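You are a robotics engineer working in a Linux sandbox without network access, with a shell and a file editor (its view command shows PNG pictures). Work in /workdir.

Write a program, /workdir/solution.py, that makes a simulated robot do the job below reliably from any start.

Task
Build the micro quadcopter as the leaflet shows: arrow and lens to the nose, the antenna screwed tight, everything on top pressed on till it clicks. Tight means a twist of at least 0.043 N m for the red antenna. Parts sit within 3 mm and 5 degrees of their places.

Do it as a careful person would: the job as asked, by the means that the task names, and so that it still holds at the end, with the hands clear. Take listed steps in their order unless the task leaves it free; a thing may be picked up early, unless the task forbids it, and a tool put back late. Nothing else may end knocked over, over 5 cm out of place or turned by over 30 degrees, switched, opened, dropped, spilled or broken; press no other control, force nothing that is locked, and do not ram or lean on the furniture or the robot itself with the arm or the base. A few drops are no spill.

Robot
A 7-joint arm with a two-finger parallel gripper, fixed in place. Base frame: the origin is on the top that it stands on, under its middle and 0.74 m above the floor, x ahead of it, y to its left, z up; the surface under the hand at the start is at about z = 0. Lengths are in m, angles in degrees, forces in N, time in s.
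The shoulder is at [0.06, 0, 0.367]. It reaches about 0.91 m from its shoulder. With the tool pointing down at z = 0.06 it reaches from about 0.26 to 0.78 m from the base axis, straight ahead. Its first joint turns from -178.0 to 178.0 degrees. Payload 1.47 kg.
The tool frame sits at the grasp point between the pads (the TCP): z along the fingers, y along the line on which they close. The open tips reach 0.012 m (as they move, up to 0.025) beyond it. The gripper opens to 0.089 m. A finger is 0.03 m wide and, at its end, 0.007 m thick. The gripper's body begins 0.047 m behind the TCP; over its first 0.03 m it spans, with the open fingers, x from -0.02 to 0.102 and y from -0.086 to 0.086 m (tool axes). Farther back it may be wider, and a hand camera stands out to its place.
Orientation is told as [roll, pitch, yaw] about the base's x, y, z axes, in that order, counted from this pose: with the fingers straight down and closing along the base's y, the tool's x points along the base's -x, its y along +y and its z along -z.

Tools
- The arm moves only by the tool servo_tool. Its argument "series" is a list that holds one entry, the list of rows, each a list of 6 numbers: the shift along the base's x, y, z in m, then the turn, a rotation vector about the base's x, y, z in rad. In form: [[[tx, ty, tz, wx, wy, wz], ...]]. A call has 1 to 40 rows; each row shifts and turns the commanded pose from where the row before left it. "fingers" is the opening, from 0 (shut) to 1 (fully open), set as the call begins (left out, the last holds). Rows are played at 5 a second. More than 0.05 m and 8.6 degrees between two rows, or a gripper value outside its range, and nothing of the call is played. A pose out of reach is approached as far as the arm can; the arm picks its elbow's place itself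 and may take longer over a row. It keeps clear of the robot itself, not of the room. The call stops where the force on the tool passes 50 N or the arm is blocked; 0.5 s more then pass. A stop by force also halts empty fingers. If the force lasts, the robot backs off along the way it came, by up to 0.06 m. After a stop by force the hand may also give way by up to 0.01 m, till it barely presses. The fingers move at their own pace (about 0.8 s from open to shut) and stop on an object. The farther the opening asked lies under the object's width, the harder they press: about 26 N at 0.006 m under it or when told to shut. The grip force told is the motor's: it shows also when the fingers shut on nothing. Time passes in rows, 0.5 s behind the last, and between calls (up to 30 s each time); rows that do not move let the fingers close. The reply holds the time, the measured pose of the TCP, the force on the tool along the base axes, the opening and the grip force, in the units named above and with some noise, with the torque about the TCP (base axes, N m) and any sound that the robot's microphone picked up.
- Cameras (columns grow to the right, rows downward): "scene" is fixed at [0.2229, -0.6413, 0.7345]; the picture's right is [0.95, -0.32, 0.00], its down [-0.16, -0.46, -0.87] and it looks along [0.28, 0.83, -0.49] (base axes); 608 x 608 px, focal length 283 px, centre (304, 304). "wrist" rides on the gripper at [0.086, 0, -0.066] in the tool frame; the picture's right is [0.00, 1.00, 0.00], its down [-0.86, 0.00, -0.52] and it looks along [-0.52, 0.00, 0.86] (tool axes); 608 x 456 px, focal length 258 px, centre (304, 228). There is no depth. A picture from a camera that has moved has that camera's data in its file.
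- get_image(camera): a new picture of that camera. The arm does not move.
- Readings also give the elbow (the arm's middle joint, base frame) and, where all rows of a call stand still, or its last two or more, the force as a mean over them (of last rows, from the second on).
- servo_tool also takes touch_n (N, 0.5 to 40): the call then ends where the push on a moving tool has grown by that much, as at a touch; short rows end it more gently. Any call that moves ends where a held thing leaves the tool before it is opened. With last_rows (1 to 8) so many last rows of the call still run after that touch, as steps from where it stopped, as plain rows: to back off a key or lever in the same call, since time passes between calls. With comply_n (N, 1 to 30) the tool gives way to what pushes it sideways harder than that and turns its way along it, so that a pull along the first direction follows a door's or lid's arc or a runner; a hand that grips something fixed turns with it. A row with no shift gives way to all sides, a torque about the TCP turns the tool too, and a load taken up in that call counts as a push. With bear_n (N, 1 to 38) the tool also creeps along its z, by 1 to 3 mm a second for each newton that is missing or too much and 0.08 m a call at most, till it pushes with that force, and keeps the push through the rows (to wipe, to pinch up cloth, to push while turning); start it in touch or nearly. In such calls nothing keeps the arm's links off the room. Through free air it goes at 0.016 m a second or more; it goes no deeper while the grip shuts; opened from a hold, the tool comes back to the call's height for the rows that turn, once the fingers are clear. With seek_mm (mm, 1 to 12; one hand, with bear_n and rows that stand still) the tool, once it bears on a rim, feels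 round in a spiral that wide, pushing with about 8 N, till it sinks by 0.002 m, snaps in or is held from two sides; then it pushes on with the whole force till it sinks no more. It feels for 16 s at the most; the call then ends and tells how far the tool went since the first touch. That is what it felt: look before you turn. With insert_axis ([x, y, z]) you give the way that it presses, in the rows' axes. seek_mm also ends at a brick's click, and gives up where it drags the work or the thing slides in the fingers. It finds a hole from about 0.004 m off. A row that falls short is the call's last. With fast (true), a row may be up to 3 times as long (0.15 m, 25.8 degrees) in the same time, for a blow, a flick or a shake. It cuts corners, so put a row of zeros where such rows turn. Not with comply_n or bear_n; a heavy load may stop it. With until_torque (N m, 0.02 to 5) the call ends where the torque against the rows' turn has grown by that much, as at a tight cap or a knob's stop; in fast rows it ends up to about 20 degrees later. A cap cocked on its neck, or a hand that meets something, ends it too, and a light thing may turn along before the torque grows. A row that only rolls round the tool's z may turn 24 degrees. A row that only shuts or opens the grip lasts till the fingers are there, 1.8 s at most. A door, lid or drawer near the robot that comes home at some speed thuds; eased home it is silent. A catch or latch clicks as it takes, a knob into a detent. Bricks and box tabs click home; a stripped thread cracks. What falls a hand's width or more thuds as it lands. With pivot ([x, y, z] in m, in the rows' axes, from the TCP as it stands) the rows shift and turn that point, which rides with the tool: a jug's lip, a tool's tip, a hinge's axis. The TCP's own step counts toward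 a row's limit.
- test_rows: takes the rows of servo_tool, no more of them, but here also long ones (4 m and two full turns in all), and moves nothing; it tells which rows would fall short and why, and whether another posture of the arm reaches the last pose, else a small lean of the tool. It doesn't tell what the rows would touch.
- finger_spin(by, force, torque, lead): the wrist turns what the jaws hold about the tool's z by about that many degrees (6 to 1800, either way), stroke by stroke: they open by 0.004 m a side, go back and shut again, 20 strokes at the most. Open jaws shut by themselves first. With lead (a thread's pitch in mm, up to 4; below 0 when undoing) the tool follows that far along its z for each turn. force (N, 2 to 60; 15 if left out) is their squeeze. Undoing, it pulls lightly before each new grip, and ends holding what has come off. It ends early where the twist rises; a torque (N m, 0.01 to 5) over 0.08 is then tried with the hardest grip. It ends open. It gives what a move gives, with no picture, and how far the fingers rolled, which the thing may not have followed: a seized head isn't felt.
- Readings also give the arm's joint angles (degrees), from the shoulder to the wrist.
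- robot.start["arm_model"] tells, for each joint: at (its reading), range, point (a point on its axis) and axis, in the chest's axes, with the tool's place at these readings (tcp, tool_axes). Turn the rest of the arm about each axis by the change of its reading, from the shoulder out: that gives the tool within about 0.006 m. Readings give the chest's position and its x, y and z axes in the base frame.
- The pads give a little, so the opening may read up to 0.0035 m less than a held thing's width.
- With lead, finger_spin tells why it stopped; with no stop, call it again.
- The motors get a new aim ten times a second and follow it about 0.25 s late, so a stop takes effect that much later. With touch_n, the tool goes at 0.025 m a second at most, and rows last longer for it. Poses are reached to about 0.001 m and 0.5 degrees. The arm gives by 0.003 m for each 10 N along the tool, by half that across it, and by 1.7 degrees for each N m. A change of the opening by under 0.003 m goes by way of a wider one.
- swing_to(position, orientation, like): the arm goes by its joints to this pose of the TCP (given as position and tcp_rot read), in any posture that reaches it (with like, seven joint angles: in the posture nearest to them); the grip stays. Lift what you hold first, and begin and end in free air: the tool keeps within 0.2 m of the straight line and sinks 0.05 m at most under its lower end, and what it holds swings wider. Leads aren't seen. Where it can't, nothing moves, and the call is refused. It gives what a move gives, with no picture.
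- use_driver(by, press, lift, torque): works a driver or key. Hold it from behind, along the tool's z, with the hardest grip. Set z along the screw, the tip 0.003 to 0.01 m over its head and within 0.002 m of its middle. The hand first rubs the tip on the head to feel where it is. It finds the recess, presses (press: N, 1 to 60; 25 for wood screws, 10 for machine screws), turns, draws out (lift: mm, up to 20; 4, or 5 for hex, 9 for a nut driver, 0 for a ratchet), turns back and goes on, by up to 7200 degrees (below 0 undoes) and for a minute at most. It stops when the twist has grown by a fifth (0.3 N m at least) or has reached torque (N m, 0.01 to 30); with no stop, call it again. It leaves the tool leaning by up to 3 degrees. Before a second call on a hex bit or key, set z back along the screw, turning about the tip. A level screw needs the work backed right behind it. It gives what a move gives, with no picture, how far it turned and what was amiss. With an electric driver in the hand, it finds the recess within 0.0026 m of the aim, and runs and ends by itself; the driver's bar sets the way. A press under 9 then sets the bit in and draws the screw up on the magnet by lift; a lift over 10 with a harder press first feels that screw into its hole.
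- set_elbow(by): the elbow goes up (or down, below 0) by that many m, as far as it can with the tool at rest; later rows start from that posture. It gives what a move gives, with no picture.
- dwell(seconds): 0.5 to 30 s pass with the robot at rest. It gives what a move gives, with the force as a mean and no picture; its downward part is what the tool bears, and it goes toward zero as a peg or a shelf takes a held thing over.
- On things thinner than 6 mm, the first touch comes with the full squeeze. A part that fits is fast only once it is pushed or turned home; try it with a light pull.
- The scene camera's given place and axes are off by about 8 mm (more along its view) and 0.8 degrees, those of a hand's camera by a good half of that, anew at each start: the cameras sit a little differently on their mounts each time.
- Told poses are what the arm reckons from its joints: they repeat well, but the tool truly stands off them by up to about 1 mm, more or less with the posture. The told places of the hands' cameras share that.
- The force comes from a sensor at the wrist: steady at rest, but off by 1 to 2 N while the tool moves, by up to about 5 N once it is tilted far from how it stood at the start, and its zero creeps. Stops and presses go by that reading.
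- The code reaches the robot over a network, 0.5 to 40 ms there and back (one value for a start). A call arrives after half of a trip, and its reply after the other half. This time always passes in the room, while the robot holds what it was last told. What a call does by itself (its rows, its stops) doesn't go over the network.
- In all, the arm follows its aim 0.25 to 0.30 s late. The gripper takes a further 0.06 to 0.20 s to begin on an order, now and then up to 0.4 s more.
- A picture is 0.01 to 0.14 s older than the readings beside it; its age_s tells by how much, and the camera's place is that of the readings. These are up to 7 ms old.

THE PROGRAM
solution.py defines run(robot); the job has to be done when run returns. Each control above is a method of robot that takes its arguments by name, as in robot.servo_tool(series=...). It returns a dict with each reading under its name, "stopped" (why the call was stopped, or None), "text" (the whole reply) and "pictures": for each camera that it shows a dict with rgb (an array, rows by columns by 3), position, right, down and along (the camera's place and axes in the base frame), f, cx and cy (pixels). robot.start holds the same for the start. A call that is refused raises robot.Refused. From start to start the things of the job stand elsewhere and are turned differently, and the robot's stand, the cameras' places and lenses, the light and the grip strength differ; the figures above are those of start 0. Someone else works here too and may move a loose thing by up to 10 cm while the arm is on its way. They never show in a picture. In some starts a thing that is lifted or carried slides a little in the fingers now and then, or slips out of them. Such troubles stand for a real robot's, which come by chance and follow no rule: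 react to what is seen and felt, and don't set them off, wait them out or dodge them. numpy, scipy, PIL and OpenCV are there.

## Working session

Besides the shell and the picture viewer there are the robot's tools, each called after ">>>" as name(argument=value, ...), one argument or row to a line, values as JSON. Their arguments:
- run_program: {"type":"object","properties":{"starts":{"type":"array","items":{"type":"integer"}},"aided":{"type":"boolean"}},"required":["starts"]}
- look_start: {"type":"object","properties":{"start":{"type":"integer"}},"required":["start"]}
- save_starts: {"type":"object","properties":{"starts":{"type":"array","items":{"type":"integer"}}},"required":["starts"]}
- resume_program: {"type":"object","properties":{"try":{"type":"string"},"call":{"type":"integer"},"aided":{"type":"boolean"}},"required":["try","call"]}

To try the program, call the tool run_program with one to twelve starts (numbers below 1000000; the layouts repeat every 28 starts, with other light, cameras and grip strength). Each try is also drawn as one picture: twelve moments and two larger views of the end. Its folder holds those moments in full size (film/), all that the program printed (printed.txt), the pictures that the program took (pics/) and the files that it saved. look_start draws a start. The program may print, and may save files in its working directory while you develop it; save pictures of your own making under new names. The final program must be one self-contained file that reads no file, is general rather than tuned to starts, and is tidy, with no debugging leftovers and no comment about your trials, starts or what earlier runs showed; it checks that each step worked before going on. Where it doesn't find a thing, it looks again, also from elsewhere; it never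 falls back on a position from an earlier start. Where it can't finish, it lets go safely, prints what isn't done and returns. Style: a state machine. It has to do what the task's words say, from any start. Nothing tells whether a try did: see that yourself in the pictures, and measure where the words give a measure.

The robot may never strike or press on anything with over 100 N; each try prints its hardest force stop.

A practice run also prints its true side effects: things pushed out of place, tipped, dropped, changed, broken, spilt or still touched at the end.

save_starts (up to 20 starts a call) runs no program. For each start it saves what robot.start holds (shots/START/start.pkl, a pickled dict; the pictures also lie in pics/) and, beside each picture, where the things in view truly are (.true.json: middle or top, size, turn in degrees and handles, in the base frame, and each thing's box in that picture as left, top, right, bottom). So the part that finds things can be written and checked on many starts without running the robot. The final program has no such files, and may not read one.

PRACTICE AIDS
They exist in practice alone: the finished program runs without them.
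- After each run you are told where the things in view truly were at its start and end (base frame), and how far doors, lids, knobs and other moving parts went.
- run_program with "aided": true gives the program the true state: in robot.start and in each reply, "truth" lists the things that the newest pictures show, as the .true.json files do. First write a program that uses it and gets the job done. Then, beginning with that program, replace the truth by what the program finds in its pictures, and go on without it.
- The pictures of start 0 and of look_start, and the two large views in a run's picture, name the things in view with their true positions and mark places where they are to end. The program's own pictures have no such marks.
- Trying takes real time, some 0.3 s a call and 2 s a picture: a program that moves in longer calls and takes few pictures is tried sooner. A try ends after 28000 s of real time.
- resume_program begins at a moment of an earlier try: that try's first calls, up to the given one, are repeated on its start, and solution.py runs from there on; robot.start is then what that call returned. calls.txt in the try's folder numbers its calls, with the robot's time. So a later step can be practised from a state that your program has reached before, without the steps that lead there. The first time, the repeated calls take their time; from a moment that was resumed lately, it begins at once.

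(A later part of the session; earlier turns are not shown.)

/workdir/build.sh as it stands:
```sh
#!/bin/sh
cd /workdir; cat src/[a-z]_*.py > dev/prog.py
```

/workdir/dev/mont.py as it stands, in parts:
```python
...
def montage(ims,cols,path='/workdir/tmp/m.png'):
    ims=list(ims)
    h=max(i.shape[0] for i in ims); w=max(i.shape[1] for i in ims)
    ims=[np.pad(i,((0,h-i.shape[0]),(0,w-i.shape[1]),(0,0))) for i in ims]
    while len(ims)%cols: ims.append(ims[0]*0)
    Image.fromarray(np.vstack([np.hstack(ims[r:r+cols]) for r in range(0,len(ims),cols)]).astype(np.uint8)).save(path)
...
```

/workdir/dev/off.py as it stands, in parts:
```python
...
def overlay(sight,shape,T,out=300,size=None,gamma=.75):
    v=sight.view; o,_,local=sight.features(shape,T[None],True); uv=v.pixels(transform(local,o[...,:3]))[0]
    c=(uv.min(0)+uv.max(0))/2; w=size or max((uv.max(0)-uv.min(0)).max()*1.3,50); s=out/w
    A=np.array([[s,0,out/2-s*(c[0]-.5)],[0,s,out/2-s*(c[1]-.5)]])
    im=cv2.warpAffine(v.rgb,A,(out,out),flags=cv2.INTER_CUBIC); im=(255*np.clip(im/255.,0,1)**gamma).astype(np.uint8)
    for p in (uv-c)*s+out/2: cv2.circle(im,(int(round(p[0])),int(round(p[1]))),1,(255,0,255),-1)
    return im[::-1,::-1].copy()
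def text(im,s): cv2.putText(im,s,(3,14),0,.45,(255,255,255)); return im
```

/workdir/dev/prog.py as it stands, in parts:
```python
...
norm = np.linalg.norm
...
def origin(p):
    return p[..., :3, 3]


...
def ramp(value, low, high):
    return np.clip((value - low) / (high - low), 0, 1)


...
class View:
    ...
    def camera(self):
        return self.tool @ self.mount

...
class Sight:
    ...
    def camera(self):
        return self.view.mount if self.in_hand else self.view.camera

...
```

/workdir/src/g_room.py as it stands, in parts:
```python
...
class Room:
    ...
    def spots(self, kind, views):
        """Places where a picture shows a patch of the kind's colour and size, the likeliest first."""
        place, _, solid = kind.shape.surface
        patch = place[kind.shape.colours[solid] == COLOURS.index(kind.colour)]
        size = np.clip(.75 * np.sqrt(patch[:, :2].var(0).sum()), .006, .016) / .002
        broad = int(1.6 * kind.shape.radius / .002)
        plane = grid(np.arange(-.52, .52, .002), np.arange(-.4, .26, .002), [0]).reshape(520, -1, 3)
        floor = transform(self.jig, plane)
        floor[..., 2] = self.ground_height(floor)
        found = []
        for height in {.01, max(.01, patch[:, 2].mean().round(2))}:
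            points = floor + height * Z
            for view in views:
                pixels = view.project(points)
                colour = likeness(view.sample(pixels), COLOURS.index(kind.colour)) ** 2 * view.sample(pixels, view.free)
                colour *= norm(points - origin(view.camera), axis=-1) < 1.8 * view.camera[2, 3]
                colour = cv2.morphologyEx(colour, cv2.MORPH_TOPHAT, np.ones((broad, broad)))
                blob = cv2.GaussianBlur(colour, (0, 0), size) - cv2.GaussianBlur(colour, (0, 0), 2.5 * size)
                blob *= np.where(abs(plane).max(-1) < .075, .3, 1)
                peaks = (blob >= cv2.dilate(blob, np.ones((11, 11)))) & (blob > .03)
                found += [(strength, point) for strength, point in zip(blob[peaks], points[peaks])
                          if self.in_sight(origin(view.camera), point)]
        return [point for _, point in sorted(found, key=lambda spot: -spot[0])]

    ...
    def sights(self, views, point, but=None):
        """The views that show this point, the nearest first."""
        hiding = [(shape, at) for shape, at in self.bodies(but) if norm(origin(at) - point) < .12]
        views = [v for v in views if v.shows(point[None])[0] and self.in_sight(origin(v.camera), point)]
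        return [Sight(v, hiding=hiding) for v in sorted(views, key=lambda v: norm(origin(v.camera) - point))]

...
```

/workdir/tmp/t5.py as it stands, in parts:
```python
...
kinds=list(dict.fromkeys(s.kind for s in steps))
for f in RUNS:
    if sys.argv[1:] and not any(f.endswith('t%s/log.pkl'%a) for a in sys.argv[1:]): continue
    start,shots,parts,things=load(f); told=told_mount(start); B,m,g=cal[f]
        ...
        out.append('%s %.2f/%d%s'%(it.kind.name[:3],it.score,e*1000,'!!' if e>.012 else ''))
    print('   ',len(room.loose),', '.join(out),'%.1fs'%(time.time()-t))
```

View /workdir/tmp/m.png

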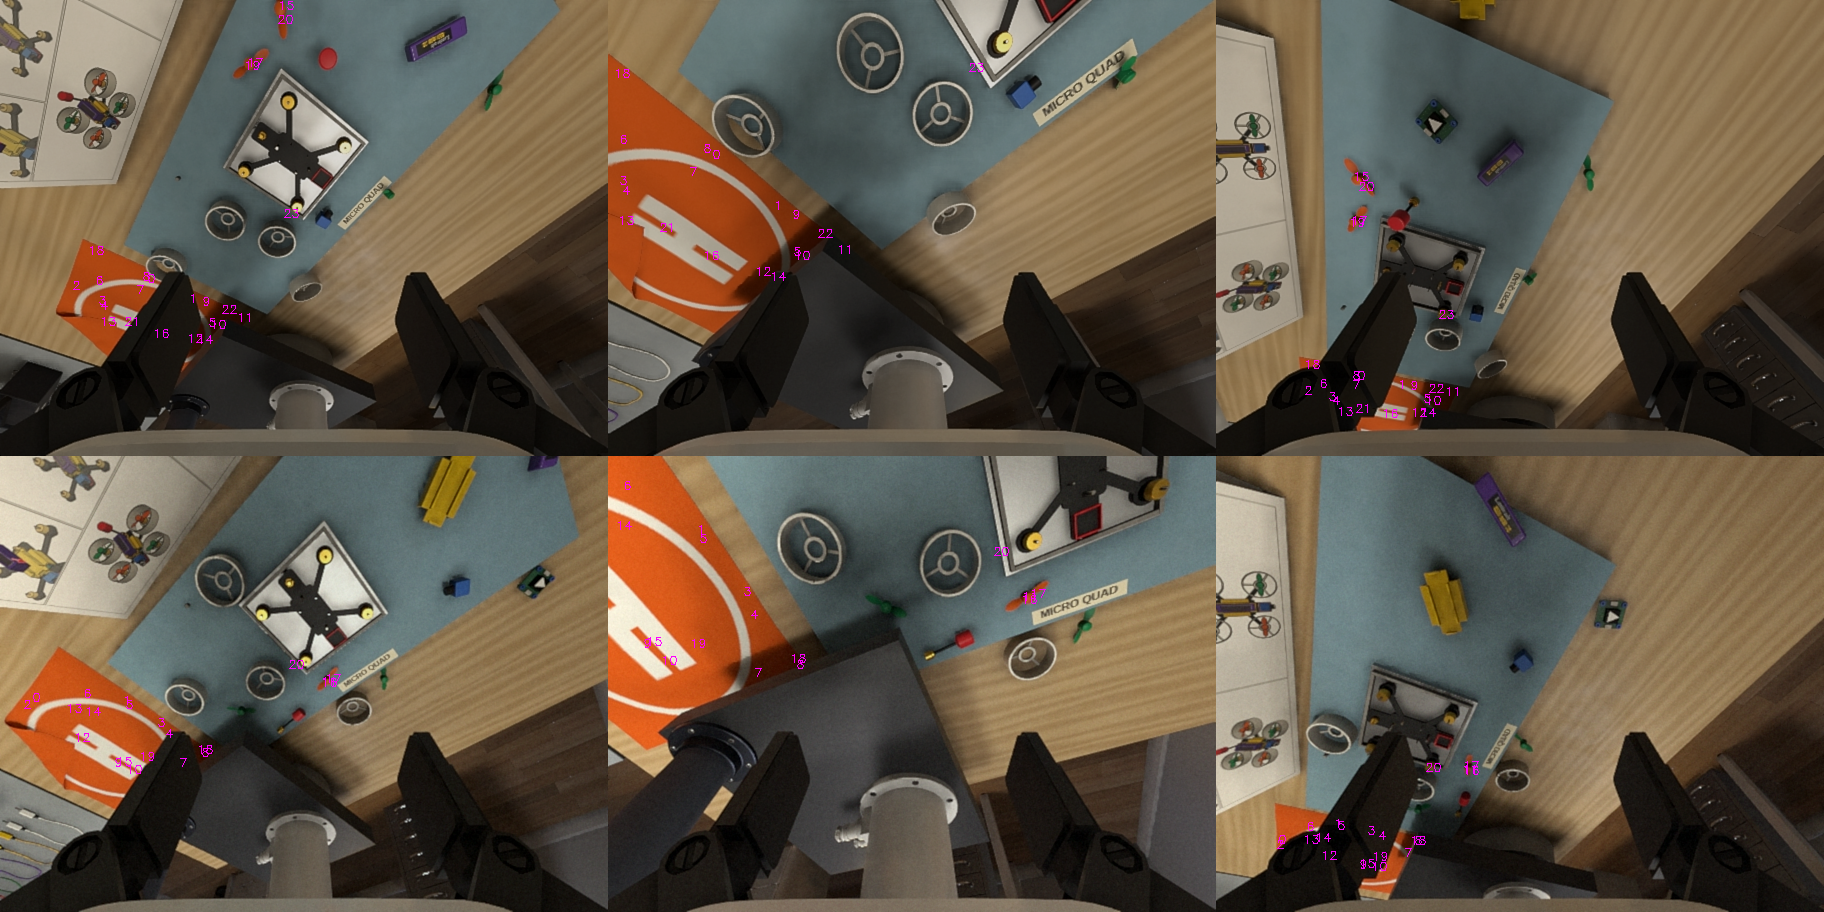

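```bash
cd /workdir && python - <<'E'
s=open('src/g_room.py').read()
s=s.replace('''                colour = cv2.morphologyEx(colour, cv2.MORPH_TOPHAT, np.ones((broad, broad)))
''','''                _, labels, boxes, _ = cv2.connectedComponentsWithStats(np.uint8(colour > .3))
                broad = (boxes[:, 2:4].max(1) * .002 > 2.6 * kind.shape.radius + .01)[labels] & (labels > 0)
                colour *= np.where(cv2.dilate(np.uint8(broad), np.ones((7, 7))), .15, 1)
''').replace('''        broad = int(1.6 * kind.shape.radius / .002)
''','').replace('''                colour *= norm(points - origin(view.camera), axis=-1) < 1.8 * view.camera[2, 3]
''','').replace('''                peaks = (blob''','''                blob *= ramp(view.camera[2, 3] / norm(points - origin(view.camera), axis=-1), .45, .7)
                peaks = (blob''').replace("(blob > .03)","(blob > .015)")
open('src/g_room.py','w').write(s)
s=open('tmp/t5.py').read()
s=s.replace("for f in RUNS:","ims=[]\nfor f in RUNS:").replace("    print('   ',len","""        if e>.008 and it.score>.4: ims+=[text(overlay(S,it.kind.shape,it.pose,200,90),f[-10:-8]+' %.2f'%it.score) for S in room.sights(V,it.centre,it)[:2]]
    print('   ',len""")+"if ims: montage(ims[:40],8)\n"
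open('tmp/t5.py','w').write(s)
E
./build.sh; python tmp/t5.py | grep -v board
```

```text
steps 0.02933049201965332
    13 fli 0.59/1, cam 0.69/40!!, cov 0.69/1, bat 0.77/1, ant 0.79/0, duc 0.72/1, duc 0.66/1, duc 0.58/1, duc 0.37/10, ora 0.93/2, ora 0.49/611!!, gre 0.89/2, gre 0.79/1 10.5s
    12 fli 0.59/0, cam 0.79/1, bat 0.71/0, ant 0.83/0, duc 0.71/0, duc 0.68/0, duc 0.67/0, duc 0.51/1, ora 0.84/0, ora 0.84/0, gre 0.68/0, gre 0.63/0 11.5s
    13 fli 0.53/0, cam 0.78/1, cov 0.67/0, bat 0.79/0, ant 0.69/0, duc 0.75/0, duc 0.70/0, duc 0.59/0, duc 0.58/1, ora 0.82/0, ora 0.63/1, gre 0.85/1, gre 0.83/0 9.7s
    13 fli 0.67/0, cam 0.84/2, cov 0.70/0, bat 0.56/0, ant 0.76/1, duc 0.74/1, duc 0.64/1, duc 0.46/1, duc 0.45/1, ora 0.88/0, ora 0.78/0, gre 0.89/1, gre 0.87/1 9.0s
    12 fli 0.57/0, cam 0.71/0, bat 0.79/0, ant 0.75/0, duc 0.78/0, duc 0.71/0, duc 0.62/0, duc 0.31/98!!, ora 0.81/0, ora 0.75/0, gre 0.93/0, gre 0.88/0 11.7s
    13 fli 0.58/2, cam 0.78/1, cov 0.67/1, bat 0.69/1, ant 0.68/1, duc 0.71/0, duc 0.68/0, duc 0.65/0, duc 0.42/1, ora 0.77/1, ora 0.48/462!!, gre 0.70/0, gre 0.62/1 11.7s
    11 cam 0.82/0, cov 0.61/0, bat 0.62/2, ant 0.68/0, duc 0.66/0, duc 0.56/1, duc 0.43/0, duc 0.33/117!!, ora 0.89/1, ora 0.86/1, gre 0.80/1 10.6s
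    13 fli 0.62/1, cam 0.72/65!!, cov 0.68/1, bat 0.72/0, ant 0.70/1, duc 0.82/0, duc 0.71/1, duc 0.44/1, duc 0.43/0, ora 0.85/1, ora 0.66/0, gre 0.87/1, gre 0.81/0 10.0s
    12 cam 0.85/0, cov 0.48/1, bat 0.77/12!!, ant 0.67/0, duc 0.64/0, duc 0.59/0, duc 0.57/0, duc 0.46/1, ora 0.87/1, ora 0.73/0, gre 0.76/0, gre 0.60/0 11.1s
```

View /workdir/tmp/m.png

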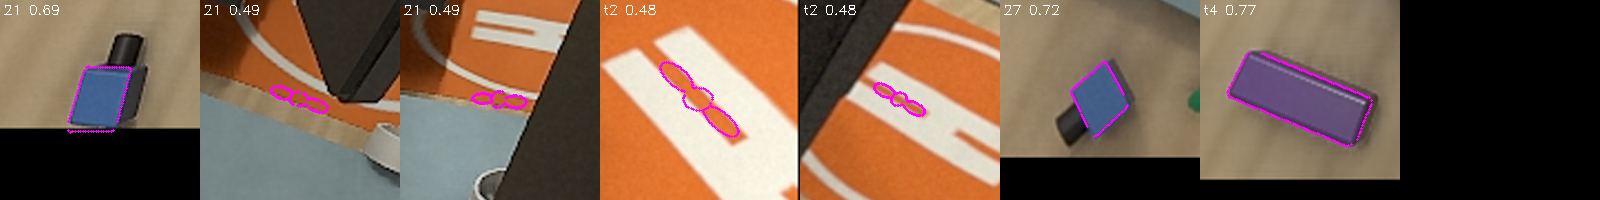

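```bash
cd /workdir && grep -n -A42 "== red antenna" runs/007_start0/printed.txt | cut -c1-330 | tail -34; grep -n "snap" runs/007_start0/printed.txt | cut -c1-200
```

```text
122-[0.5 0.5 4.2] cmd -0.0 [-2.5  0.7  7.2] [0.03, 0.02, 0.0] 0.0177 {}
123-clock: 188.3
124-position: [0.3756, 0.3267, 0.114]
125-tcp_rot: [0.4, -0.5, 90.1]
126-force: [-0.3, -0.5, -0.2]
127-mean force: [-0.15, -0.31, -0.05]
128-moment: [0.08, -0.04, 0.0]
129-grip_width: 0.0265
130-finger_force: 0.2
131-joint angles: [74.4, 22.3, -27.3, 131.4, 21.5, 30.3, 120.0]
132-elbow: [0.125, 0.1418, 0.6199]
133-chest position: [0.0, -0.0002, 0.3671]
134-chest axes: [[1.0, 0.0, 0.0], [0.0, 1.0, 0.0], [0.0, 0.0, 1.0]]
135-fingers rolled: 720.0
136-strokes: 5 [ 0.6 -0.3  3.5]
137-clock: 244.2
138-position: [0.3753, 0.3267, 0.1139]
139-tcp_rot: [-0.5, -0.8, 154.6]
140-force: [0.0, -0.5, 0.4]
141-mean force: [-0.02, -0.55, 0.24]
142-moment: [0.09, -0.01, 0.0]
143-grip_width: 0.0272
144-finger_force: 0.1
145-joint angles: [54.2, 19.7, -8.0, 132.3, 7.7, 28.2, 65.3]
146-elbow: [0.1519, 0.116, 0.6249]
147-chest position: [0.0, -0.0002, 0.3671]
148-chest axes: [[1.0, 0.0, 0.0], [0.0, 1.0, 0.0], [0.0, 0.0, 1.0]]
149-fingers rolled: 672.0
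150-strokes: 6
151-stopped: the twist at the wrist rose to the torque asked for [ 0.3 -0.3  3.4]
152-clock: 255.6
153-position: [0.3751, 0.3265, 0.1136]
154-tcp_rot: [-0.6, -0.8, 153.9]
155-force: [-0.4, -0.6, 0.5]
41:[ 0.  -1.5 -0.2] cmd -1.3 [-1.6 -4.4  4.9] [-0.02, -0.08, 0.03] 0.019 {'heard': 'snap'}
70:[ 0.3 -0.8  0.9] cmd -0.0 [-0.2  0.2  1.3] [-0.06, 0.04, 0.0] 0.0384 {'heard': 'snap'}
95:[ 0.7 -0.5  3.3] cmd 2.0 [-0.4  0.3  4.1] [-0.05, 0.01, 0.0] 0.0167 {'heard': 'snap'}
186:[0.3 0.2 0.4] cmd -1.0 [ 0.7 -1.5  4.1] [-0.02, 0.03, 0.02] 0.0564 {'heard': 'snap'}
220:[0.  0.4 1. ] cmd -0.0 [-0.1 -0.1  0.4] [-0.07, 0.03, 0.01] 0.0564 {'heard': 'snap'}
```

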